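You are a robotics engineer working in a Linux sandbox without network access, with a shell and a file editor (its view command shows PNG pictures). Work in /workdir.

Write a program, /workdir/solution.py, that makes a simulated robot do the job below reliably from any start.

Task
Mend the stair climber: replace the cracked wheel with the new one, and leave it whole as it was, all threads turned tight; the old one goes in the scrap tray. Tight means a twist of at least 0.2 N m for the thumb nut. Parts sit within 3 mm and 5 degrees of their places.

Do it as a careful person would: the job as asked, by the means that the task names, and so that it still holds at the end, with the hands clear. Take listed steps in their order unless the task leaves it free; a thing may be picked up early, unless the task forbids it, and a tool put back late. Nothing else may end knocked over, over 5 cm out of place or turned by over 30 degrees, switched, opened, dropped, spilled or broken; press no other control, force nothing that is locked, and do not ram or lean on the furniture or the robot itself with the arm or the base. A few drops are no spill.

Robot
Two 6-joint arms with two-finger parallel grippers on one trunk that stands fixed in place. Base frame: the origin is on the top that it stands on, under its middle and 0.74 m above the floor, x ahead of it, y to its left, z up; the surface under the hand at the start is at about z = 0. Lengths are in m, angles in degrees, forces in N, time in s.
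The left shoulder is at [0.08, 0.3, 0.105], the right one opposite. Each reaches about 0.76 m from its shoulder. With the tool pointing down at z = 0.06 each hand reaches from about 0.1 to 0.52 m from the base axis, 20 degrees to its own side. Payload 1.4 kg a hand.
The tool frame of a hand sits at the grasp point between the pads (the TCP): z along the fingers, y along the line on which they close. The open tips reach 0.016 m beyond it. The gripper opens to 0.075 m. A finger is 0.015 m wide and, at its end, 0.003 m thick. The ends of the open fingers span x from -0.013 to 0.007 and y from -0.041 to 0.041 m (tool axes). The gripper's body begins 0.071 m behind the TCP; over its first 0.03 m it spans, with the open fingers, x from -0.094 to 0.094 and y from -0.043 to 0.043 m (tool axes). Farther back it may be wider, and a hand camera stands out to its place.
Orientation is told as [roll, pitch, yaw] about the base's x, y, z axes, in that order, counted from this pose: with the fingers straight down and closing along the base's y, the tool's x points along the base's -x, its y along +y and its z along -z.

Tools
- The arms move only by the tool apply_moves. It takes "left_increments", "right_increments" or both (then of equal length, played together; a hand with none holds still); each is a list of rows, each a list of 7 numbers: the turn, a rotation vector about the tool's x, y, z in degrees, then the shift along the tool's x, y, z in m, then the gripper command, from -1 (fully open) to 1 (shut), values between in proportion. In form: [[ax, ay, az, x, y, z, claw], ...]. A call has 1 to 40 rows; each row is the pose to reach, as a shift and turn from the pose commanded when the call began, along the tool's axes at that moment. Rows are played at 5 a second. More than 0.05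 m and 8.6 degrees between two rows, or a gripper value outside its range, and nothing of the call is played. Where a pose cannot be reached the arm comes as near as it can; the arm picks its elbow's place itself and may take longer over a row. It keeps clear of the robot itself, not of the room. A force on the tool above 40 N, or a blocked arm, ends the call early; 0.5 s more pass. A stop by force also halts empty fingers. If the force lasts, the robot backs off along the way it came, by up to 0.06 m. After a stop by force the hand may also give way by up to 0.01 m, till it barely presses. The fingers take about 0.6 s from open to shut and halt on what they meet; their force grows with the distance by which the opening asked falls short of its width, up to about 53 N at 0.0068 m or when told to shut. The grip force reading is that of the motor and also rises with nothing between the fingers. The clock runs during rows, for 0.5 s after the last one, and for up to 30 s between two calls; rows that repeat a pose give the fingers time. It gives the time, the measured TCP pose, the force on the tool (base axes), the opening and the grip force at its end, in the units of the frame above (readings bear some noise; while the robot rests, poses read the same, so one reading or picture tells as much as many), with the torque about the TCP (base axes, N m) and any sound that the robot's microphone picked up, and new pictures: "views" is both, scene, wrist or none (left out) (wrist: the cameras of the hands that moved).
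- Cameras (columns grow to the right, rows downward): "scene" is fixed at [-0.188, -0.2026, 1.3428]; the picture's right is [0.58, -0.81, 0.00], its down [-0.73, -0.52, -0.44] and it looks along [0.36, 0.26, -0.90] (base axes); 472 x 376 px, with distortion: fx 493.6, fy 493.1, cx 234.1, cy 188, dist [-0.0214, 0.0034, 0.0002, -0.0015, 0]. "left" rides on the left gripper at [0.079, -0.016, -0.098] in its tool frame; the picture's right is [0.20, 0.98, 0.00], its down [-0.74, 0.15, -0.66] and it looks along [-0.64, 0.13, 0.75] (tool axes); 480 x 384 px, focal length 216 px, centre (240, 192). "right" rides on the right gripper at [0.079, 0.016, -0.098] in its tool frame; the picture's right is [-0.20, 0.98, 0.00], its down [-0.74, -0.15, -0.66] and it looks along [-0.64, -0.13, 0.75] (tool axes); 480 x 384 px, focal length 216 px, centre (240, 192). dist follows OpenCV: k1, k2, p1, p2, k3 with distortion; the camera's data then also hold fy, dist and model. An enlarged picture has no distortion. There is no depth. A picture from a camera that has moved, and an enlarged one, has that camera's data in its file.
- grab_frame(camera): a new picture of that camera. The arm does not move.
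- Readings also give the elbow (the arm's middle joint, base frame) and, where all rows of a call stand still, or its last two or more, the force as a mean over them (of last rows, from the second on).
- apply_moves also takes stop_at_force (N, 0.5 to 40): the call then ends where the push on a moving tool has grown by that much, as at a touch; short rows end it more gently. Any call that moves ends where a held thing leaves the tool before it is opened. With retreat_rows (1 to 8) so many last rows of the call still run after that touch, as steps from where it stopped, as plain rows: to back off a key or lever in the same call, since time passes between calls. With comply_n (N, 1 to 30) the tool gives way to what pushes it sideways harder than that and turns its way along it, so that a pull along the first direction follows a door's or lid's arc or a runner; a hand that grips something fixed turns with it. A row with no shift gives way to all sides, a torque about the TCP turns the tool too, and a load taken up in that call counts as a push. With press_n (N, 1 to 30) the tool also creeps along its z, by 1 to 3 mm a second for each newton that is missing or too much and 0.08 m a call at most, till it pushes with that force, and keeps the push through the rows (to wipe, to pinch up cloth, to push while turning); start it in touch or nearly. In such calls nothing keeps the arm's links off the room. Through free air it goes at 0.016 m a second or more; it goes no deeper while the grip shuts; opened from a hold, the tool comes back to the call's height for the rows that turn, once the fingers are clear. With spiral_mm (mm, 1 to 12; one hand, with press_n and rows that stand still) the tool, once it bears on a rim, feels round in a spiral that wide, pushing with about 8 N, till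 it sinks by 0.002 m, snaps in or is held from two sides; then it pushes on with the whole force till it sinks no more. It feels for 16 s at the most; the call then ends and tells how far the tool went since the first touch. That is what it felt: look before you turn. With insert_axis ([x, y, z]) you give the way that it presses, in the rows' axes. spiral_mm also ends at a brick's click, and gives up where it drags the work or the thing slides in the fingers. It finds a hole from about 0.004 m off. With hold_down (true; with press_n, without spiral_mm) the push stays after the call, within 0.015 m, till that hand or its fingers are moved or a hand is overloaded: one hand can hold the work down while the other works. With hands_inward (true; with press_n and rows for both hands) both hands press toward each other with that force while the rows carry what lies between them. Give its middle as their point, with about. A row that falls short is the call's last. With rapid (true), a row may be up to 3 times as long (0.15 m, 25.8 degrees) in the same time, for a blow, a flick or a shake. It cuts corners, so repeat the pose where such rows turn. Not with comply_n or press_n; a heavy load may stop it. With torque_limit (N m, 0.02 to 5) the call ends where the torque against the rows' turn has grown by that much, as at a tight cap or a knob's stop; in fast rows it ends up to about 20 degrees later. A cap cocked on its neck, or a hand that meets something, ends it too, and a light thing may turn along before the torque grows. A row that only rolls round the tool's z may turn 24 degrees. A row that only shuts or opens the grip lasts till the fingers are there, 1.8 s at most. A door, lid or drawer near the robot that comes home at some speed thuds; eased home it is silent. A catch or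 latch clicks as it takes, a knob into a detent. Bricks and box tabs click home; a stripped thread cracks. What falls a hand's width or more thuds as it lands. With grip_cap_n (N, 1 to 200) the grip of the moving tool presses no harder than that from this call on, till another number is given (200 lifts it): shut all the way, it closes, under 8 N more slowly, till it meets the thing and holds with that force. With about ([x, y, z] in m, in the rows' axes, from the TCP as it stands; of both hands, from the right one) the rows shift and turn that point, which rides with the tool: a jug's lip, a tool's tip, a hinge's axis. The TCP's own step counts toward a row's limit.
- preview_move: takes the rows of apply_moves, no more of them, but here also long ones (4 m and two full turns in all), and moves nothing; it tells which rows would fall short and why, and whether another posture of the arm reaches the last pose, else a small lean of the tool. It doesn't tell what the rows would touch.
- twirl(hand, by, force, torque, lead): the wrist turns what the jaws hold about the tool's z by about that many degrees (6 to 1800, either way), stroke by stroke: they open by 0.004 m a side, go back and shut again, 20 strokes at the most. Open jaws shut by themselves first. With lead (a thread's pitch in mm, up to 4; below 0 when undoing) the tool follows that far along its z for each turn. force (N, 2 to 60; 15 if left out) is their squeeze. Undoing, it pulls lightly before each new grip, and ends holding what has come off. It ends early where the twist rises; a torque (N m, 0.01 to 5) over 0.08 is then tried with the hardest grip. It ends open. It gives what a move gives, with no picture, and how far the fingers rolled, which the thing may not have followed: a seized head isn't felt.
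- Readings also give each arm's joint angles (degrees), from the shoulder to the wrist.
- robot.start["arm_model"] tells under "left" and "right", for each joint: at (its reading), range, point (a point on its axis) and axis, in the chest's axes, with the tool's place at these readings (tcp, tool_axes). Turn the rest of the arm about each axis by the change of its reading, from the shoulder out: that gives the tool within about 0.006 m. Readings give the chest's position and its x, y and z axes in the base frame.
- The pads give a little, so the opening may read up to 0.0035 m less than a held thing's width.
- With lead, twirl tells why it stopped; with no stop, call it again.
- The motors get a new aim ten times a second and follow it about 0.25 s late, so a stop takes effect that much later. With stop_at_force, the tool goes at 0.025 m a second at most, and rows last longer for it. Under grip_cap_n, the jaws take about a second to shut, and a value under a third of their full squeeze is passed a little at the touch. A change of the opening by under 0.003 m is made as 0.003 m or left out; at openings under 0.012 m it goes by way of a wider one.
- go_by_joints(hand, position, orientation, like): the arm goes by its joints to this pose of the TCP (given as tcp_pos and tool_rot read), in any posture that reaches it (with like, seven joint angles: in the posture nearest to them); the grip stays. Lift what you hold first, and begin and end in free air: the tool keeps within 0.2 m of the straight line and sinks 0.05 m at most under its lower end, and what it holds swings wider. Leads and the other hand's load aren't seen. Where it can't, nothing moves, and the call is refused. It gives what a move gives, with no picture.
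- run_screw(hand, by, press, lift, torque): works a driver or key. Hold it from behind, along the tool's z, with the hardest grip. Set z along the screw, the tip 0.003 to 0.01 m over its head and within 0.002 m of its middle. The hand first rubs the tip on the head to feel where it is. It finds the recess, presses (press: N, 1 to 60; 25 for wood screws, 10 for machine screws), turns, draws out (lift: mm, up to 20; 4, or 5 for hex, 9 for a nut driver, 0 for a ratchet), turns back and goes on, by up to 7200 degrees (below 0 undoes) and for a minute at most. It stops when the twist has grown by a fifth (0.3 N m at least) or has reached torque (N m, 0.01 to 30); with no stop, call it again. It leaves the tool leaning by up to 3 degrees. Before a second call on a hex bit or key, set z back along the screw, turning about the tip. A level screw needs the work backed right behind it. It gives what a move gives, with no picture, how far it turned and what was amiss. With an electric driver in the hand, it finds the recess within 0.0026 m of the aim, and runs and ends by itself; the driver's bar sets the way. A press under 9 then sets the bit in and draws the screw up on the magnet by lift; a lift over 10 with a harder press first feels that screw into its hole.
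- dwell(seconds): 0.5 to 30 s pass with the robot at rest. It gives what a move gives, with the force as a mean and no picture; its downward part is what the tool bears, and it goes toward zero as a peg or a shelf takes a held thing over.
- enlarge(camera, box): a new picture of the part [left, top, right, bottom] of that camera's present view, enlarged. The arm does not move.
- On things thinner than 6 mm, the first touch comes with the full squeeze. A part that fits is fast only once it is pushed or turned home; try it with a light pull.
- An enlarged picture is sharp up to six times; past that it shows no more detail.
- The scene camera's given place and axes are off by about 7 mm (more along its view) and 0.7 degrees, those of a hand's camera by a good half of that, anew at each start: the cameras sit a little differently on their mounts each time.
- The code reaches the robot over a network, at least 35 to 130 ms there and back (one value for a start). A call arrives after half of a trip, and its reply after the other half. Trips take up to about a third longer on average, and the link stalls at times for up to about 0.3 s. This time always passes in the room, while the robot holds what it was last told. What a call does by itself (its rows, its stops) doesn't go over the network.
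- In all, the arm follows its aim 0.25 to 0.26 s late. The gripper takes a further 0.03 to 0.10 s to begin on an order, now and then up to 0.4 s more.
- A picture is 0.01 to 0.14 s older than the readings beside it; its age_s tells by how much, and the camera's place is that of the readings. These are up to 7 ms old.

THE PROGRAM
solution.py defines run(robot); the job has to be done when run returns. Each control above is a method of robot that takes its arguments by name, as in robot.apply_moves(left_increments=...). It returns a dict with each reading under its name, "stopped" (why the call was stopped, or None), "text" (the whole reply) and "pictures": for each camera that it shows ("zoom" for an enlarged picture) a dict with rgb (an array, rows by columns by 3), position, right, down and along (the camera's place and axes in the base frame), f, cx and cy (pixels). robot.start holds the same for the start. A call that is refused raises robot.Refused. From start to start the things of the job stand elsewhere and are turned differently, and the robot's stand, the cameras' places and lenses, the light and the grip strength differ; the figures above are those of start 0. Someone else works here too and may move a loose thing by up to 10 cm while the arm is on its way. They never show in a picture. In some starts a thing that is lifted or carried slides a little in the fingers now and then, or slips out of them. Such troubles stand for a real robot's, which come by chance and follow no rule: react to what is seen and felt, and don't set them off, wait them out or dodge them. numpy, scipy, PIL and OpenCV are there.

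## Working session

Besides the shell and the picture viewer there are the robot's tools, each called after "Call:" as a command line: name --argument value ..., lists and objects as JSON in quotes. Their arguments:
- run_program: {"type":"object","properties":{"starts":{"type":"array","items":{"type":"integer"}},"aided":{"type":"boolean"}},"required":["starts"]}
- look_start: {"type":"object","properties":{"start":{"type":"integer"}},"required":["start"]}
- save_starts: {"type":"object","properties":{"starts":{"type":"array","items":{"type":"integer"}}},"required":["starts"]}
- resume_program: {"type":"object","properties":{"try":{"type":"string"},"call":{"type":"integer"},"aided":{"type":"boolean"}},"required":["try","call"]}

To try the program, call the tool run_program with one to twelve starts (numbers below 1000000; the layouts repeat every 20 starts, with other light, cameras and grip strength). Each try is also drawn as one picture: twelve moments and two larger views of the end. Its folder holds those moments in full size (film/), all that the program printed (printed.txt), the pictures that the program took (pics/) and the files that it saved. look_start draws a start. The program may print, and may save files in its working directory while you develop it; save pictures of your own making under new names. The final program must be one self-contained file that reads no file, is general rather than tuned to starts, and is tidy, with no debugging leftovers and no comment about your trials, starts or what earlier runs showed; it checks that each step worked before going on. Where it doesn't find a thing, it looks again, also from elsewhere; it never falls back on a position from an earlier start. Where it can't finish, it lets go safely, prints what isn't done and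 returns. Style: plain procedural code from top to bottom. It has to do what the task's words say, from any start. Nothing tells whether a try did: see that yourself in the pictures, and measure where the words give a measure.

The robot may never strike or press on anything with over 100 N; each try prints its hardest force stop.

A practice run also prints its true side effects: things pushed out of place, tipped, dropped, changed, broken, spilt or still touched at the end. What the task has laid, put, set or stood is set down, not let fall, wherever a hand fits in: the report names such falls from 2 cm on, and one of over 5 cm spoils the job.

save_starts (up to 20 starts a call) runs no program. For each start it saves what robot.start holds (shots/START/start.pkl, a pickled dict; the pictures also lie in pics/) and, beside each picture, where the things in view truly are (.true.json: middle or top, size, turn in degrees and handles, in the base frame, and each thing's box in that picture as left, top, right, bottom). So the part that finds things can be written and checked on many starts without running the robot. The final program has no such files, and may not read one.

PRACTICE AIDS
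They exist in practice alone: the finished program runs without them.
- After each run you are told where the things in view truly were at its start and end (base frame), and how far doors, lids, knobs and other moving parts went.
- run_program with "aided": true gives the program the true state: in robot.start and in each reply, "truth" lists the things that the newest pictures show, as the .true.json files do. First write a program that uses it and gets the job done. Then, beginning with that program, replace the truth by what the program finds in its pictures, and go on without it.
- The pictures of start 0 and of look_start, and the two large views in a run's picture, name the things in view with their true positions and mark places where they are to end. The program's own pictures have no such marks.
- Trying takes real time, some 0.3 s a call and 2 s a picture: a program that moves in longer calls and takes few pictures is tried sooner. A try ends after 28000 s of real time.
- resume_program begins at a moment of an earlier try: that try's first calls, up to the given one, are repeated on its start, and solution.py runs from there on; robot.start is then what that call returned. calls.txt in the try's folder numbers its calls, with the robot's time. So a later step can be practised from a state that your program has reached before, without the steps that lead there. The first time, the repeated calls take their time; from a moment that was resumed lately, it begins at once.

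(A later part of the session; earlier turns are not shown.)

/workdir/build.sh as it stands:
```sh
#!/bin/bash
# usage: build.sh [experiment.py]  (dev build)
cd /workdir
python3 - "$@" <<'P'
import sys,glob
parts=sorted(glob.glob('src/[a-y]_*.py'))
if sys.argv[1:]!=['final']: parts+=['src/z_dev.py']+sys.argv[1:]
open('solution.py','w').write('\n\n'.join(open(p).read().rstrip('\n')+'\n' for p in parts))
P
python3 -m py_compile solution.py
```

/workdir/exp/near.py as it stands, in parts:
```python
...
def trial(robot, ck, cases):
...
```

```bash
cd /workdir && grep -v "      fit\|preview_move\] right hand would" runs/061_start237/log.txt | cut -c1-250 | awk '/PLANT \(0.133, -0.28\)/{f=1} f' | grep -v "settle\|see new\|see_grasp" | head -90
```

```text
PLANT (0.133, -0.28) pitch -15 lean 15
[397 t224] >> park 
   [398 preview_move] every row is in reach
[399 t227]   travel   | tcp [147.16  63.61  92.82] yaw 76.5 lean 0.5 w 23.0 F [0.6, 4.8, 0.8] Mz -0.04 TRUE [('wheel', (0.156, 0.06, 0.06), 107.0, 1)]
[400 t228]   spot_is_bare  True | tcp [147.16  63.61  92.82] yaw 76.5 lean 0.5 w 23.0 F [0.6, 4.8, 0.8] Mz -0.04 
[400 t228] >> set_down 
[402 t232]   travel   | tcp [147.12  63.66  59.89] yaw 76.5 lean 0.4 w 23.0 F [0.1, 0.8, 0.5] Mz -0.02 TRUE [('wheel', (0.157, 0.06, 0.028), 107.0, 1)]
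[403 t234]   lower  8.29 | tcp [144.75  61.98  52.34] yaw 76.7 lean 0.5 w 23.0 F [1.1, 3.5, 6.9] Mz -0.04 TRUE [('wheel', (0.156, 0.057, 0.02), 107.0, 0)]
[405 t237]   let_go   | tcp [145.34  61.39  52.65] yaw 76.6 lean 0.5 w 40.9 F [0.2, -1.0, 0.6] Mz -0.01 
[407 t239] >> take new wheel
   [408 preview_move] every row is in reach
[409 t242]   travel   | tcp [151.56  67.48  71.41] yaw 46.8 lean 11.4 w 40.9 F [-1.8, -5.1, -2.0] Mz 0.02 TRUE [('wheel', (0.156, 0.057, 0.02), 108.0, 0)]
[438 t289]   straddle new wheel True | tcp [146.42  61.27  53.16] yaw 46.3 lean 14.7 w 40.9 F [0.5, 0.0, 4.3] Mz 0.0 
[439 t290]   close_on new wheel True | tcp [146.51  61.08  53.28] yaw 46.0 lean 14.8 w 23.0 F [-0.6, -1.3, 4.3] Mz 0.09 
   [442 apply_moves] right hand out of reach, approached as far as the arm can: row 23 (row 23: the arm would meet the robot's body; short by 0.016 m and 3.0 degrees) | right joints allow a turn about the tool's z of: [0.0, -20.0]
[442 t301]   travel   | tcp [ 140.74 -261.08  105.69] yaw -13.7 lean 14.2 w 23.0 F [3.1, 4.3, 0.6] Mz -0.07 TRUE [('wheel', (0.148, -0.26, 0.075), 48.0, 2)]
   [443 apply_moves] right hand out of reach, approached as far as the arm can: row 1 (row 1: the arm would meet the robot's body; short by 0.006 m and 1.0 degrees) | right joints allow a turn about the tool's z of: [0.0, -20.0]
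[443 t304]   lower  59.61 | tcp [ 140.34 -263.1   102.7 ] yaw -13.1 lean 14.2 w 23.0 F [2.4, 2.9, 1.1] Mz -0.09 TRUE [('wheel', (0.148, -0.261, 0.072), 48.0, 2)]
[445 t306]   let_go   | tcp [ 136.2  -267.46  103.53] yaw -12.4 lean 15.0 w 40.9 F [1.1, 1.4, 0.2] Mz -0.06 TRUE [('wheel', (0.148, -0.262, 0.02), 48.0, 0)]
   [446 apply_moves] right hand out of reach, approached as far as the arm can: row 1 (row 1: the arm would meet the robot's body; short by 0.013 m and 2.0 degrees) | right joints allow a turn about the tool's z of: [0.0, -20.0]
   [447 apply_moves] right hand out of reach, approached as far as the arm can: row 1 (row 1: the arm would meet the robot's body; short by 0.012 m and 6.0 degrees) | right joints allow a turn about the tool's z of: [0.0, -20.0]
[447 t308]   travel   | tcp [ 135.21 -267.47  103.56] yaw -12.4 lean 15.2 w 40.9 F [2.1, 1.6, 0.7] Mz -0.03 
[448 t309]   align  True off [-0.48  0.06 -0.6   1.95 -0.86 -0.61] | tcp [ 137.65 -268.34  105.78] yaw -12.2 lean 14.6 w 40.9 F [2.1, 1.6, 0.7] Mz -0.03 
LIES [([0.148, -0.262, 0.02], 48.0, 0)]
[448 t309] >> take new wheel
   [453 preview_move] every row is in reach
[454 t315]   travel   | tcp [ 169.99 -242.03   67.83] yaw -2.2 lean 1.4 w 40.9 F [0.2, -1.4, 0.7] Mz 0.0 
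[455 t316] >> search new wheel
[456 t320]   travel   | tcp [ 216.99 -196.64  146.76] yaw -51.1 lean 0.9 w 40.9 F [-1.6, -1.7, -1.5] Mz 0.03 
[458 t323]       fallen [ 145. -264.    0.] best 0.83 [ 144.95 -263.      2.55] lean 0 all 0:0.83 0:0.79 0:0.76 0:0.76 0:0.75 0:0.75 level 0.83
[458 t323]   make_out new wheel [ 144.83 -263.02   22.55] lean 0 
   [462 preview_move] every row is in reach
[463 t331]   travel   | tcp [ 144.65 -263.01   73.74] yaw -6.5 lean 0.5 w 40.9 F [0.0, 1.6, 1.0] Mz -0.01 
[475 t354]   straddle new wheel True | tcp [ 144.19 -261.66   51.66] yaw -6.3 lean 0.0 w 40.9 F [-0.1, 1.8, 4.6] Mz -0.02 
[476 t356]   close_on new wheel True | tcp [ 144.28 -261.66   52.05] yaw -6.3 lean 0.1 w 23.0 F [1.0, 1.4, 6.6] Mz -0.02 
GOT (0.133, -0.28) calls 30 lean 0.6 [([0.149, -0.262, 0.033], 48.0, 1)]
   [497 preview_move] every row is in reach
PLANT (0.133, -0.335) pitch -15 lean 15
[497 t372] >> park 
   [498 preview_move] every row is in reach
[499 t382]   travel   | tcp [146.3   64.21 102.36] yaw 75.6 lean 1.7 w 23.0 F [0.5, -2.1, -1.7] Mz -0.07 TRUE [('wheel', (0.153, 0.059, 0.066), 130.0, 1)]
[500 t383]   spot_is_bare  True | tcp [146.3   64.21 102.36] yaw 75.6 lean 1.7 w 23.0 F [0.5, -2.1, -1.7] Mz -0.07 
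[500 t383] >> set_down 
[502 t387]   travel   | tcp [146.97  63.77  63.12] yaw 76.1 lean 1.2 w 23.0 F [-0.4, 0.3, 0.6] Mz 0.01 TRUE [('wheel', (0.153, 0.058, 0.027), 130.0, 1)]
[503 t391]   lower  11.29 | tcp [146.58  62.85  55.4 ] yaw 76.7 lean 1.0 w 23.0 F [1.3, 3.5, 9.6] Mz -0.05 TRUE [('wheel', (0.153, 0.056, 0.02), 131.0, 1)]
[505 t394]   let_go   | tcp [147.46  61.94  56.51] yaw 76.6 lean 1.1 w 40.9 F [0.3, -0.7, -0.5] Mz -0.01 
[507 t397] >> take new wheel
   [508 preview_move] every row is in reach
[509 t401]   travel   | tcp [141.09  68.14  77.59] yaw 135.1 lean 15.4 w 40.9 F [0.0, 2.0, 2.1] Mz -0.07 TRUE [('wheel', (0.153, 0.056, 0.02), 131.0, 0)]
[532 t441]   straddle new wheel True | tcp [143.52  62.75  57.96] yaw 136.2 lean 15.4 w 40.9 F [0.3, 3.9, 4.2] Mz -0.01 
[533 t443]   close_on new wheel True | tcp [143.43  62.95  58.15] yaw 136.2 lean 15.5 w 23.0 F [0.9, 3.7, 2.7] Mz 0.03 
   [536 apply_moves] right hand out of reach, approached as far as the arm can: row 29 (row 29: the arm would meet the robot's body; short by 0.009 m and 5.0 degrees) | right joints allow a turn about the tool's z of: [0.0, -20.0]
[536 t459]   travel   | tcp [ 137.27 -257.61  100.35] yaw -16.0 lean 14.0 w 23.0 F [2.6, 1.3, 1.0] Mz -0.06 TRUE [('wheel', (0.143, -0.257, 0.067), -21.0, 3)]
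   [537 apply_moves] right hand out of reach, approached as far as the arm can: row 1 (row 1: the arm would meet the robot's body; short by 0.007 m and 1.0 degrees) | right joints allow a turn about the tool's z of: [0.0, -20.0]
[537 t461]   lower  56.86 | tcp [ 136.68 -258.29   99.96] yaw -15.8 lean 14.1 w 23.0 F [1.5, 0.9, -0.2] Mz -0.02 TRUE [('wheel', (0.142, -0.257, 0.067), -21.0, 3)]
[539 t464]   let_go   | tcp [ 135.18 -258.67  100.88] yaw -15.8 lean 14.3 w 40.9 F [1.8, 0.0, 0.7] Mz -0.04 TRUE [('wheel', (0.139, -0.256, 0.02), -20.0, 0)]
   [540 apply_moves] right hand out of reach, approached as far as the arm can: row 1 (row 1: the arm would meet the robot's body; short by 0.006 m and 0.0 degrees) | right joints allow a turn about the tool's z of: [0.0, -30.0]
   [541 apply_moves] right hand out of reach, approached as far as the arm can: row 1 (row 1: the arm would meet the robot's body; short by 0.011 m and 4.0 degrees) | right joints allow a turn about the tool's z of: [0.0, -30.0]
[541 t467]   travel   | tcp [ 129.19 -259.31  104.28] yaw -15.9 lean 15.2 w 40.9 F [0.2, 1.3, -2.1] Mz -0.02 
[542 t468]   align  True off [-0.75  0.19 -0.55  1.94 -0.73 -1.06] | tcp [ 129.13 -260.35  103.94] yaw -15.7 lean 15.4 w 40.9 F [0.2, 1.3, -2.1] Mz -0.02 
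LIES [([0.139, -0.256, 0.02], -20.0, 0)]
[542 t468] >> take new wheel
   [547 preview_move] every row is in reach
[548 t473]   travel   | tcp [ 175.24 -240.87   72.53] yaw -3.0 lean 0.1 w 40.9 F [-0.4, 0.0, 2.3] Mz -0.03 
[549 t474] >> search new wheel
[550 t478]   travel   | tcp [ 219.37 -196.14  150.42] yaw -51.5 lean 0.2 w 40.9 F [-1.9, -2.2, -1.8] Mz 0.02 
[552 t482]       fallen [ 135. -262.    0.] best 0.80 [ 135.53 -259.59    2.25] lean 0 all 0:0.80 0:0.74 0:0.73 0:0.72 0:0.71 0:0.71 level 0.80
[552 t482]   make_out new wheel [ 135.53 -259.62   22.25] lean 0 
   [570 preview_move] every row is in reach
[571 t496]   travel   | tcp [ 143.49 -257.98   70.55] yaw -3.0 lean 15.1 w 40.9 F [0.6, -0.2, 1.2] Mz 0.0 
[589 t529]   straddle new wheel True | tcp [ 134.99 -256.88   52.24] yaw -3.2 lean 15.2 w 40.9 F [2.2, 0.1, 5.2] Mz -0.02 
[590 t530]   close_on new wheel True | tcp [ 134.98 -257.17   52.23] yaw -3.3 lean 15.1 w 22.3 F [2.6, 1.1, 7.2] Mz -0.01 
[592 t534] >> park 
   [593 preview_move] every row is in reach
[594 t546]   travel   | tcp [147.08  60.8   96.31] yaw 45.6 lean 8.7 w 22.3 F [-1.8, -6.4, -2.6] Mz -0.05 TRUE [('wheel', (0.152, 0.061, 0.061), 28.0, 6)]
[595 t547]   spot_is_bare  True | tcp [147.08  60.8   96.31] yaw 45.6 lean 8.7 w 22.3 F [-1.8, -6.4, -2.6] Mz -0.05 
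[595 t547] >> set_down 
[597 t551]   travel   | tcp [150.22  65.78  63.25] yaw 45.9 lean 12.2 w 22.3 F [-1.4, -6.1, -1.2] Mz 0.02 TRUE [('wheel', (0.155, 0.063, 0.027), 29.0, 2)]
[598 t554]   lower  10.22 | tcp [151.54  66.73  55.66] yaw 46.2 lean 13.3 w 22.3 F [-1.0, -4.4, 4.3] Mz 0.02 TRUE [('wheel', (0.155, 0.063, 0.02), 29.0, 1)]
[600 t557]   let_go   | tcp [152.63  66.61  56.14] yaw 46.2 lean 13.1 w 41.4 F [-1.0, -0.7, -0.1] Mz -0.04 TRUE [('wheel', (0.156, 0.064, 0.02), 29.0, 0)]
[602 t560] >> take new wheel
   [603 preview_move] every row is in reach
[604 t562]   travel   | tcp [158.17  64.91  68.84] yaw 75.1 lean 1.0 w 41.4 F [0.2, 2.1, 0.6] Mz -0.04 
[610 t572]   straddle new wheel True | tcp [151.47  67.45  54.34] yaw 75.8 lean 1.1 w 41.4 F [1.4, 0.1, 1.9] Mz 0.03 
[611 t574]   close_on new wheel True | tcp [152.45  67.24  54.33] yaw 75.6 lean 1.2 w 22.8 F [-0.2, 2.0, 5.6] Mz -0.01 
GOT (0.133, -0.335) calls 71 lean 0.1 [([0.156, 0.061, 0.027], 29.0, 1)]
   [616 preview_move] every row is in reach
PLANT (0.1, -0.155) pitch 0 lean 0
[617 t590]   travel   | tcp [  97.53 -156.82   63.77] yaw 45.2 lean 0.2 w 22.5 F [-0.3, 1.0, 0.9] Mz 0.0 TRUE [('wheel', (0.102, -0.16, 0.031), -1.0, 1)]
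[618 t593]   lower  8.7 | tcp [  98.64 -155.7    52.2 ] yaw 44.6 lean 0.8 w 22.5 F [0.2, 0.8, 14.9] Mz -0.03 TRUE [('wheel', (0.103, -0.16, 0.02), -2.0, 1)]
```

```bash
cd /workdir && sed -n 214,222p runs/054_start223/calls.txt; tail -12 runs/054_start223/log.txt | cut -c1-220; cat > exp/x.py <<'P'
def run(robot):
    trial(robot, "/workdir/runs/054_start223/ck_217.pkl", [((0.16, 0.3), (0.22, 0.24)), ((0.135, 0.235), (0.2, 0.2)), ((0.15, 0.36), (0.22, 0.3)), ((0.08, 0.17), (0.16, 0.2))])
P
./build.sh exp/near.py exp/x.py
```

```text
214 448.9 s apply_moves
215 449.9 s apply_moves
216 450.0 s enlarge
217 452.7 s apply_moves
218 452.9 s preview_move
219 457.6 s apply_moves
220 457.7 s enlarge
[211 t697]   see_grasp  True g [-0.5   0.48 48.77] tilt [-0.58 -0.4 ] | tcp [ 334.56 -123.28  107.99] yaw -147.2 lean 10.3 w 23.1 F [-2.1, 3.1, -2.5] Mz 0.05 
[212 t701]   travel   | tcp [ 331.06 -120.37   69.33] yaw -147.2 lean 5.3 w 23.1 F [-3.5, 5.3, -2.1] Mz 0.03 TRUE [('cracked wheel', (0.33, -0.125, 0.039), 151.0, 4)]
[213 t706]   lower  6.65 | tcp [ 328.54 -117.05   55.97] yaw -147.4 lean 4.6 w 23.1 F [2.9, -3.7, 5.1] Mz 0.01 TRUE [('cracked wheel', (0.328, -0.12, 0.025), 151.0, 4)]
[215 t710]   let_go   | tcp [ 328.24 -117.25   55.97] yaw -147.4 lean 4.6 w 40.9 F [-1.0, 0.4, 0.8] Mz 0.01 TRUE [('cracked wheel', (0.328, -0.12, 0.025), 150.0, 3)]
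[216 t712]       fit 0.64 [-0.46  0.54  0.07] [-2.69 -2.29  0.03]
[216 t712]   see cracked wheel True | tcp [ 328.24 -117.25   55.97] yaw -147.4 lean 4.6 w 40.9 F [-1.0, 0.4, 0.8] Mz 0.01 
[217 t715] CHECKPOINT 217 call 217
   [218 preview_move] every row is in reach
[219 t721]   travel   | tcp [132.95  93.72  69.64] yaw -71.2 lean 0.8 w 40.9 F [-0.4, -0.2, 0.6] Mz -0.05 TRUE [('wheel', (0.138, 0.021, 0.02), -1.0, 0), ('cracked wheel', (0.328, -0.121, 0.024), 150.0, 0)]
[220 t723]       fit 0.03 [ 0.5  -1.61 -2.86] [ 0.02  0.   -0.  ]
[220 t723]   see new wheel False | tcp [132.95  93.72  69.64] yaw -71.2 lean 0.8 w 40.9 F [-0.4, -0.2, 0.6] Mz -0.05 
HOVER False [([0.138, 0.021, 0.02], -1.0, 0), ([0.389, 0.21, 0.045], -90.0, 0), ([0.308, 0.257, 0.045], -90.0, 0)]
```

Call:
resume_program --try "054_start223" --call 217 --aided true

```text
start 223: the program ran to its end; ended at 853 s after 277 calls; force stops 1, the hardest at 42 N; side effects: none; picture: runs/062_start223/film.png
truly, at the start (base frame, m): wheel middle [0.137, 0.095, 0.02], turned 0.0 degrees; wheel middle [0.389, 0.21, 0.045], turned -90.0 degrees; wheel middle [0.308, 0.257, 0.045], turned -90.0 degrees; star plate middle [0.348, 0.21, 0.08], turned -90.0 degrees; thumb nut middle [0.389, 0.21, 0.078], turned -90.0 degrees; thumb nut middle [0.308, 0.257, 0.078], turned -90.0 degrees; thumb nut middle [0.308, 0.163, 0.078], turned -90.0 degrees; cracked wheel middle [0.308, 0.163, 0.045], turned -90.0 degrees; scrap tray top [0.33, -0.125, 0.004], turned -90.0 degrees; stock carton middle [0.475, -0.355, 0.025], turned -89.0 degrees; stock carton middle [0.285, -0.355, 0.025], turned -91.0 degrees; leaflet middle [0.57, 0.32, 0.133], turned -89.0 degrees; scrap tray middle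 [0.33, -0.125, 0.018], turned -90.0 degrees; stock carton middle [0.665, -0.355, 0.025], turned -91.0 degrees; remote middle [0.355, -0.687, 0.008], turned 15.0 degrees; battery middle [0.26, -0.687, 0.009], turned 9.0 degrees
truly, at the end (base frame, m): wheel middle [0.308, 0.163, 0.045], turned 60.0 degrees; wheel middle [0.389, 0.21, 0.045], turned -90.0 degrees; wheel middle [0.308, 0.257, 0.045], turned -90.0 degrees; star plate middle [0.292, 0.447, 0.014], turned -40.0 degrees; thumb nut middle [0.216, 0.145, 0.008], turned -122.0 degrees; thumb nut middle [0.269, 0.056, 0.008], turned -96.0 degrees; thumb nut middle [0.336, 0.053, 0.008], turned -67.0 degrees; cracked wheel middle [0.328, -0.121, 0.024], turned 150.0 degrees; scrap tray top [0.33, -0.125, 0.004], turned -90.0 degrees; stock carton middle [0.475, -0.355, 0.025], turned -89.0 degrees; stock carton middle [0.285, -0.355, 0.025], turned -91.0 degrees; scrap tray middle [0.33, -0.125, 0.018], turned -90.0 degrees; stock carton middle [0.665, -0.355, 0.025], turned -91.0 degrees; leaflet middle [0.57, 0.32, 0.133], turned -89.0 degrees; remote middle [0.355, -0.687, 0.008], turned 15.0 degrees; battery middle [0.26, -0.687, 0.009], turned 9.0 degrees
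PLANT (0.16, 0.3) pitch 0 lean 0
LIES [([0.155, 0.297, 0.02], 103.0, 0)]
GOT (0.16, 0.3) calls 34 lean 0.8 [([0.155, 0.297, 0.033], 102.0, 2)]
PLANT (0.135, 0.235) pitch 0 lean 0
LIES [([0.141, 0.237, 0.02], 68.0, 0)]
GOT (0.135, 0.235) calls 33 lean 0.9 [([0.14, 0.237, 0.033], 67.0, 1)]
PLANT (0.15, 0.36) pitch 0 lean 0
LIES [([0.145, 0.356, 0.02], 142.0, 0)]
GOT (0.15, 0.36) calls 26 lean 0.7 [([0.146, 0.357, 0.032], 142.0, 0)]
PLANT (0.08, 0.17) pitch 0 lean 0
LIES [([0.092, 0.175, 0.036], 28.0, 62)]
GOT (0.08, 0.17) calls 100 lean 0.5 [([0.364, 0.381, 0.027], 103.0, 1)]
DONE [([0.308, 0.163, 0.045], 60.0, 0), ([0.389, 0.21, 0.045], -90.0, 0), ([0.308, 0.257, 0.045], -90.0, 0)]
```

```bash
cd /workdir && grep -n "stopped\|force\|Force\|blocked" runs/062_start223/log.txt | cut -c1-300; grep -v "      fit\|preview_move\] left hand would" runs/062_start223/log.txt | cut -c1-250 | awk '/PLANT \(0.08, 0.17\)/{f=1} f' | grep -v "settle\|see_grasp" | head -60
```

```text
188:   [368 apply_moves] left joints allow a turn about the tool's z of: [160.0, -100.0] | stops so far: 1, the hardest at 42 N | stopped in row 11 (left hand): the force on the tool passed its limit at 42 N (the readings are from after the stop); the commanded pose is now the measured one
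PLANT (0.08, 0.17) pitch 0 lean 0
[367 t880]   travel   | tcp [ 83.13 173.2   88.03] yaw -50.6 lean 1.6 w 22.7 F [6.7, -2.7, 31.8] Mz 0.07 TRUE [('wheel', (0.089, 0.176, 0.061), 26.0, 6)]
   [368 apply_moves] left joints allow a turn about the tool's z of: [160.0, -100.0] | stops so far: 1, the hardest at 42 N | stopped in row 11 (left hand): the force on the tool passed its limit at 42 N (the readings are from after the stop); the co
[368 t887]   lower  46.65 | tcp [ 84.92 171.32  90.15] yaw -51.2 lean 1.6 w 22.7 F [0.8, 0.1, 7.0] Mz -0.04 TRUE [('wheel', (0.089, 0.176, 0.06), 25.0, 9)]
[370 t891]   let_go   | tcp [ 85.92 169.12  89.86] yaw -51.2 lean 1.8 w 40.5 F [1.1, -0.7, 1.4] Mz -0.01 TRUE [('wheel', (0.092, 0.174, 0.036), 27.0, 62)]
[372 t898]   travel   | tcp [332.59 209.75 146.6 ] yaw -18.0 lean 1.0 w 40.5 F [-3.2, 0.8, -2.6] Mz -0.07 TRUE [('wheel', (0.092, 0.175, 0.036), 28.0, 62)]
[373 t899]   align  True off [ 0.33 -0.03 -0.35  0.2   1.15  0.02] | tcp [332.96 208.62 146.75] yaw -18.4 lean 1.0 w 40.5 F [-3.2, 0.8, -2.6] Mz -0.07 
LIES [([0.092, 0.175, 0.036], 28.0, 62)]
[373 t899] >> take new wheel
   [376 preview_move] every row is in reach
[377 t906]   travel   | tcp [162.38 202.49  67.92] yaw -15.3 lean 0.6 w 40.5 F [0.2, 0.8, 1.5] Mz 0.02 TRUE [('wheel', (0.093, 0.175, 0.036), 29.0, 62)]
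[378 t907]   see new wheel False | tcp [162.38 202.49  67.92] yaw -15.3 lean 0.6 w 40.5 F [0.2, 0.8, 1.5] Mz 0.02 
[378 t907] >> search new wheel
[379 t914]   travel   | tcp [229.88 206.34 149.7 ] yaw -114.0 lean 0.5 w 40.5 F [0.7, -2.1, 1.0] Mz 0.05 TRUE [('wheel', (0.094, 0.175, 0.036), 31.0, 62)]
[381 t917]       fallen [225.   172.25   0.  ] best 0.08 [185.66 193.7   30.51] lean 91 all 91:0.08 74:0.08 0:0.08 45:0.08 80:0.07 79:0.06 level 0.08
[382 t919]       fallen [ 57.   144.25   0.  ] best 0.13 [ 62.38 176.21  24.46] lean 75 all 75:0.13 49:0.12 27:0.11 53:0.11 1:0.08 80:0.07 level 0.08
[383 t922]       fallen [305.5  175.75   0.  ] best 0.12 [281.16 146.25  31.65] lean 76 all 76:0.12 27:0.08 0:0.08 19:0.07 86:0.07 48:0.07 level 0.08
[384 t925]       fallen [279.25 237.     0.  ] best 0.13 [254.91 231.94  27.95] lean 83 all 83:0.13 53:0.12 80:0.12 50:0.10 25:0.07 85:0.07 level 0.07
[385 t927]       fallen [267. 258.  35.] best 0.10 [304.59 273.23  58.67] lean 60 all 60:0.10 81:0.09 82:0.06 79:0.06 20:0.05 0:0.04 level 0.04
[386 t930]       fallen [298.5 160.   70. ] best 0.13 [266.93 160.06  85.11] lean 41 all 41:0.13 83:0.11 27:0.10 70:0.10 46:0.10 20:0.09 level 0.04
[387 t933]       fallen [230.25 210.75  70.  ] best 0.11 [242.4  219.11  72.25] lean 26 all 26:0.11 67:0.09 0:0.08 82:0.08 47:0.07 24:0.07 level 0.08
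[388 t935]       fallen [331.75 217.75  70.  ] best 0.14 [329.44 254.39 100.57] lean 87 all 87:0.14 56:0.12 20:0.10 76:0.10 51:0.10 0:0.10 level 0.10
[389 t938]       fallen [160. 200.   0.] best 0.09 [120.45 220.99  45.38] lean 80 all 80:0.09 0:0.04 79:0.02 51:0.01 22:0.01 48:0.00 level 0.04
[389 t938]   make_out new wheel None TRUE [('wheel', (0.094, 0.175, 0.036), 32.0, 63)]
[390 t940]       fallen [252.25 192.5    0.  ] best 0.22 [257.43 151.17  14.97] lean 47 all 47:0.22 86:0.19 0:0.17 32:0.16 25:0.15 20:0.15 level 0.17
[390 t941]       fallen [ 79.  143.5   0. ] best 0.19 [ 74.79 180.53  30.41] lean 76 all 76:0.19 81:0.19 79:0.16 53:0.14 47:0.14 84:0.14 level 0.08
[390 t942]       fallen [306.5  313.25   0.  ] best 0.24 [342.09 316.84  31.97] lean 85 all 85:0.24 85:0.23 89:0.21 51:0.14 85:0.14 84:0.13 level 0.12
[390 t943]       fallen [126.25 185.5    0.  ] best 0.29 [ 98.43 185.46  32.53] lean 84 all 84:0.29 51:0.15 84:0.15 58:0.14 78:0.14 81:0.14 level 0.11
[391 t949]   travel   | tcp [261.53 202.   148.13] yaw -26.9 lean 0.5 w 40.5 F [-2.6, 0.4, -2.9] Mz -0.04 TRUE [('wheel', (0.094, 0.175, 0.036), 32.0, 62)]
[392 t950]   align  True off [ 0.85  0.31 -0.65  0.39  1.08  0.55] | tcp [260.91 199.37 148.13] yaw -26.9 lean 0.5 w 40.5 F [-2.6, 0.4, -2.9] Mz -0.04 
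[394 t953]       fallen [309.92 162.85  25.  ] best 0.13 [332.41 173.65  52.16] lean 81 all 81:0.13 56:0.12 79:0.12 58:0.10 0:0.09 80:0.08 level 0.09
[395 t956]       fallen [260.25  84.75   0.  ] best 0.07 [239.44  80.65   2.75] lean 22 all 22:0.07 0:0.07 81:0.06 75:0.04 30:0.04 72:0.04 level 0.07
[396 t959]       fallen [277.75 361.25   0.  ] best 0.07 [267.43 338.31  24.43] lean 56 all 56:0.07 46:0.07 73:0.06 72:0.05 67:0.05 29:0.04 level 0.03
[397 t962]       fallen [277.75 277.25  35.  ] best 0.12 [263.33 244.21  76.45] lean 77 all 77:0.12 76:0.12 84:0.11 29:0.11 48:0.11 0:0.11 level 0.11
[398 t964]       fallen [269.  128.5  70. ] best 0.13 [273.01 146.14  86.14] lean 44 all 44:0.13 48:0.12 0:0.10 78:0.09 23:0.08 24:0.08 level 0.10
[399 t967]       fallen [255.   263.25  70.  ] best 0.15 [267.49 239.26  75.45] lean 48 all 48:0.15 77:0.14 32:0.13 24:0.13 0:0.12 78:0.11 level 0.12
[400 t969]       fallen [325.   189.75  70.  ] best 0.19 [304.44 172.01 109.64] lean 75 all 75:0.19 57:0.13 38:0.12 85:0.11 89:0.11 31:0.10 level 0.08
[401 t972]       fallen [260. 200.   0.] best 0.12 [305.51 197.33  29.42] lean 79 all 79:0.12 41:0.07 85:0.07 0:0.05 38:0.04 35:0.04 level 0.05
[401 t972]   make_out new wheel None 
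[402 t974]       fallen [284.   278.25   0.  ] best 0.22 [270.45 246.14  32.29] lean 81 all 81:0.22 90:0.20 51:0.18 54:0.18 54:0.18 52:0.15 level 0.11
[402 t975]       fallen [ 79.25 143.5    0.  ] best 0.22 [ 75.27 181.35  27.69] lean 83 all 83:0.22 82:0.18 56:0.16 80:0.15 62:0.13 57:0.12 level 0.10
[402 t976]       fallen [278.75 399.     0.  ] best 0.40 [288.42 422.58  27.52] lean 95 all 95:0.40 83:0.24 87:0.17 80:0.15 48:0.14 54:0.11 level 0.10
[402 t977]       fallen [126.5  187.25   0.  ] best 0.17 [119.91 210.15  26.71] lean 81 all 81:0.17 50:0.15 33:0.14 46:0.14 86:0.14 84:0.13 level 0.11
[403 t986]   travel   | tcp [247.95 263.56 149.89] yaw 73.1 lean 0.6 w 40.5 F [2.5, -1.1, 2.2] Mz -0.08 
[405 t989]       fallen [329.4  235.86  35.  ] best 0.79 [310.63 259.09  25.73] lean 1 all 1:0.79 46:0.13 55:0.12 84:0.11 47:0.10 79:0.10 level 0.08
[406 t991]       fallen [362.65 235.86  35.  ] best 0.13 [362.94 208.85  57.77] lean 47 all 47:0.13 47:0.11 35:0.10 79:0.09 57:0.09 84:0.08 level 0.06
[407 t994]       fallen [346.9  228.86  70.  ] best 0.16 [387.87 214.14  99.52] lean 81 all 81:0.16 15:0.15 45:0.12 51:0.11 49:0.11 49:0.11 level 0.10
[408 t996]       fallen [190.9  295.11   0.  ] best 0.00 [190.9  295.11   0.  ] lean 0 all 0:0.00 25:-0.05 25:-0.05 25:-0.05 25:-0.05 25:-0.05 level 0.00
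[408 t996]   make_out new wheel None 
[409 t1000]       fallen [344.4  369.86   0.  ] best 0.23 [363.21 343.62   8.76] lean 57 all 57:0.23 86:0.19 49:0.19 83:0.16 79:0.16 88:0.13 level 0.12
[409 t1000]       fallen [ 87.15 376.86   0.  ] best 0.21 [ 40.49 390.91  34.5 ] lean 86 all 86:0.21 85:0.19 90:0.17 49:0.16 48:0.13 80:0.13 level 0.11
[409 t1001]       fallen [125.65 180.86   0.  ] best 0.16 [ 98.63 194.81  12.26] lean 58 all 58:0.16 82:0.16 39:0.15 61:0.14 79:0.14 81:0.13 level 0.12
[409 t1002]       fallen [346.15 275.36   0.  ] best 0.22 [326.24 243.81  10.11] lean 45 all 45:0.22 86:0.20 79:0.19 77:0.19 88:0.19 0:0.18 level 0.18
[410 t1012]   travel   | tcp [245.8  227.63 150.82] yaw -105.8 lean 0.5 w 40.5 F [2.3, 0.1, 1.2] Mz 0.05 
[411 t1013]   align  True off [ 0.71  1.14 -1.17  0.48  0.8   0.78] | tcp [247.19 226.23 150.24] yaw -105.4 lean 0.5 w 40.5 F [2.3, 0.1, 1.2] Mz 0.05 
[413 t1015]       fallen [ 56.6  136.53   0.  ] best 0.13 [ 60.51 165.98  17.27] lean 46 all 46:0.13 72:0.11 78:0.10 28:0.07 79:0.07 52:0.06 level 0.06
[414 t1017]       fallen [110.85 161.03   0.  ] best 0.65 [ 83.73 179.17  26.4 ] lean 63 all 63:0.65 48:0.14 71:0.12 84:0.07 75:0.07 0:0.06 level 0.06
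[415 t1019]       fallen [135.35 183.78   0.  ] best 0.07 [118.54 204.14  27.51] lean 87 all 87:0.07 75:0.07 83:0.06 0:0.06 70:0.05 18:0.03 level 0.06
[416 t1021]       fallen [235.1  215.28  70.  ] best 0.10 [233.1  222.45  82.82] lean 1 all 1:0.10 31:0.10 27:0.10 23:0.09 47:0.08 84:0.06 level 0.10
[417 t1024]       fallen [ 79.1  258.78   0.  ] best 0.10 [113.71 244.58  15.96] lean 58 all 58:0.10 30:0.10 49:0.08 0:0.08 43:0.07 77:0.07 level 0.08
```

View /workdir/runs/062_start223/film.png

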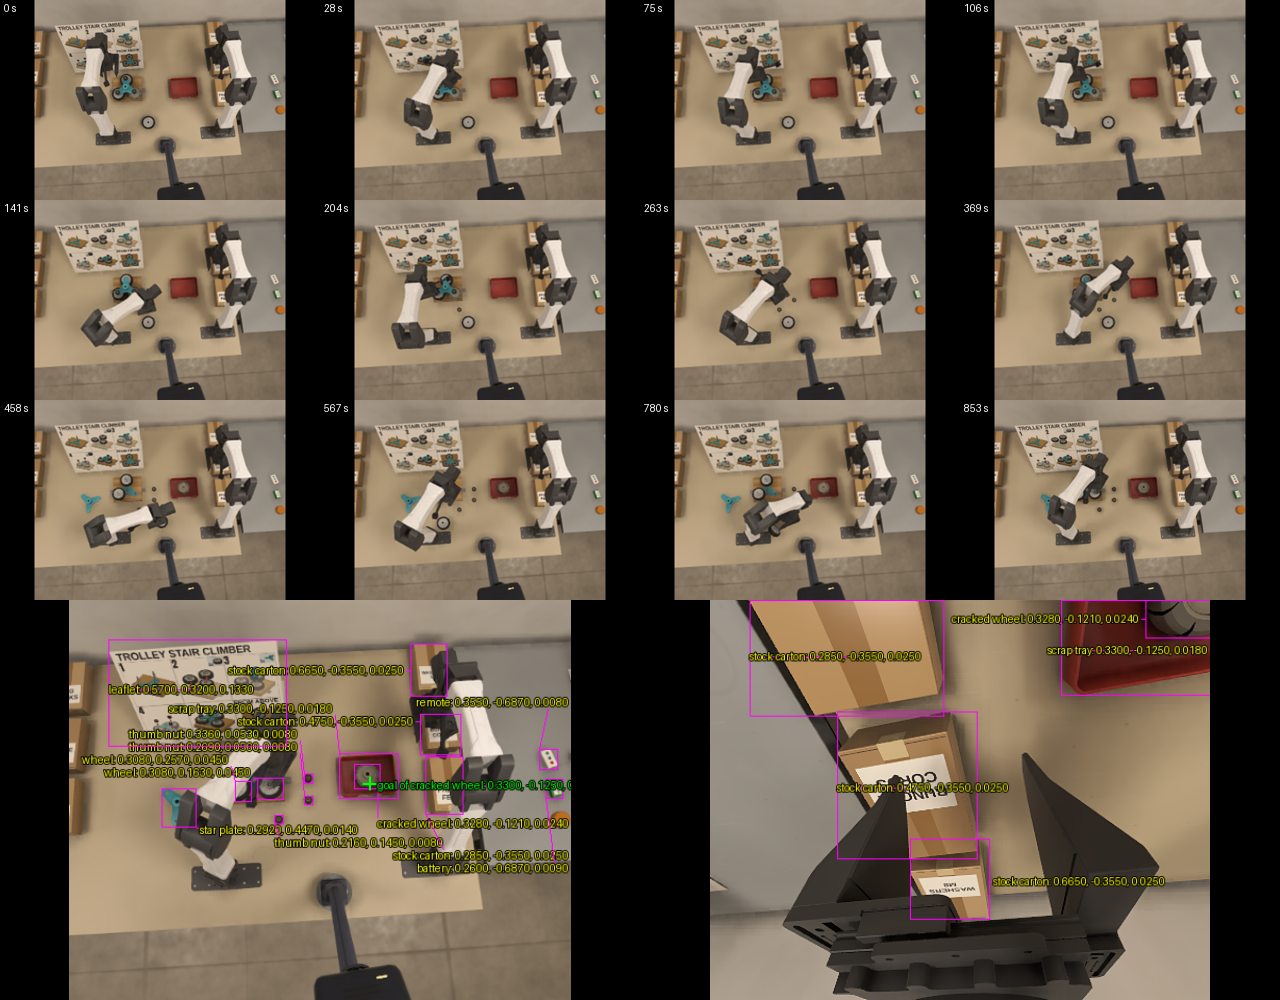

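```bash
cd /workdir && ./build.sh final && awk 'length>120' solution.py; wc -l solution.py; python3 -m pyflakes solution.py 2>&1 | head; grep -n "open(\|pickle\|truth\|TODO" solution.py; diff -r src src_052; rm -rf src_063; cp -r src src_063
```

```text
1877 solution.py
python3.13: No module named pyflakes
405:def is_open(view, pixels):
415:    outline = outline[is_open(view, project(view, outline[:, :3]))]
930:    points = points[is_open(view, project(view, points))]
diff -r src/d_arm.py src_052/d_arm.py
183,184c183
<         # The higher the hand is, the less near to the shoulder the wrist lets it come.
<         T[:3, 3] += max(0.0, max(nearest, T[2, 3] - 0.04) - stretch(arm, T[:3, 3])) * toward(bearing(arm, T[:3, 3]))
---
>         T[:3, 3] += max(0.0, nearest - stretch(arm, T[:3, 3])) * toward(bearing(arm, T[:3, 3]))
195,198c194
<     try:
<         path = line(arm, tool(arm), raised(T, 0.08), 0.05)[-39:] + [eased(arm, beyond)]
<     except Trouble:
<         return False
---
>     path = line(arm, tool(arm), raised(T, 0.08), 0.05)[-39:] + [eased(arm, beyond)]
diff -r src/f_bench.py src_052/f_bench.py
170c170
< def viewpoint(arm, job, position):
---
> def viewpoint(arm, job, position, angle=0):
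177,181c177
<     facing = bearing(arm, point)
<     if stretch(arm, position) < stretch(arm, point) - 0.03:
<         # The camera looks ahead, so what lies nearer the shoulder shows only to a hand that is turned aside.
<         facing += np.copysign(85, wrapped(bearing(arm, position) - facing))
<     return hand_down(point + UP * 0.15, facing)
---
>     return hand_down(point + UP * 0.15, bearing(arm, point) + angle)
201c197
<         if (apart.all() or part["kind"] in ("plate", "tray")) and clear_of_robot(job, mark, 0.075) \
---
>         if (apart.all() or part["kind"] in ("plate", "tray")) and clear_of_robot(job, mark, 0.09) \
```

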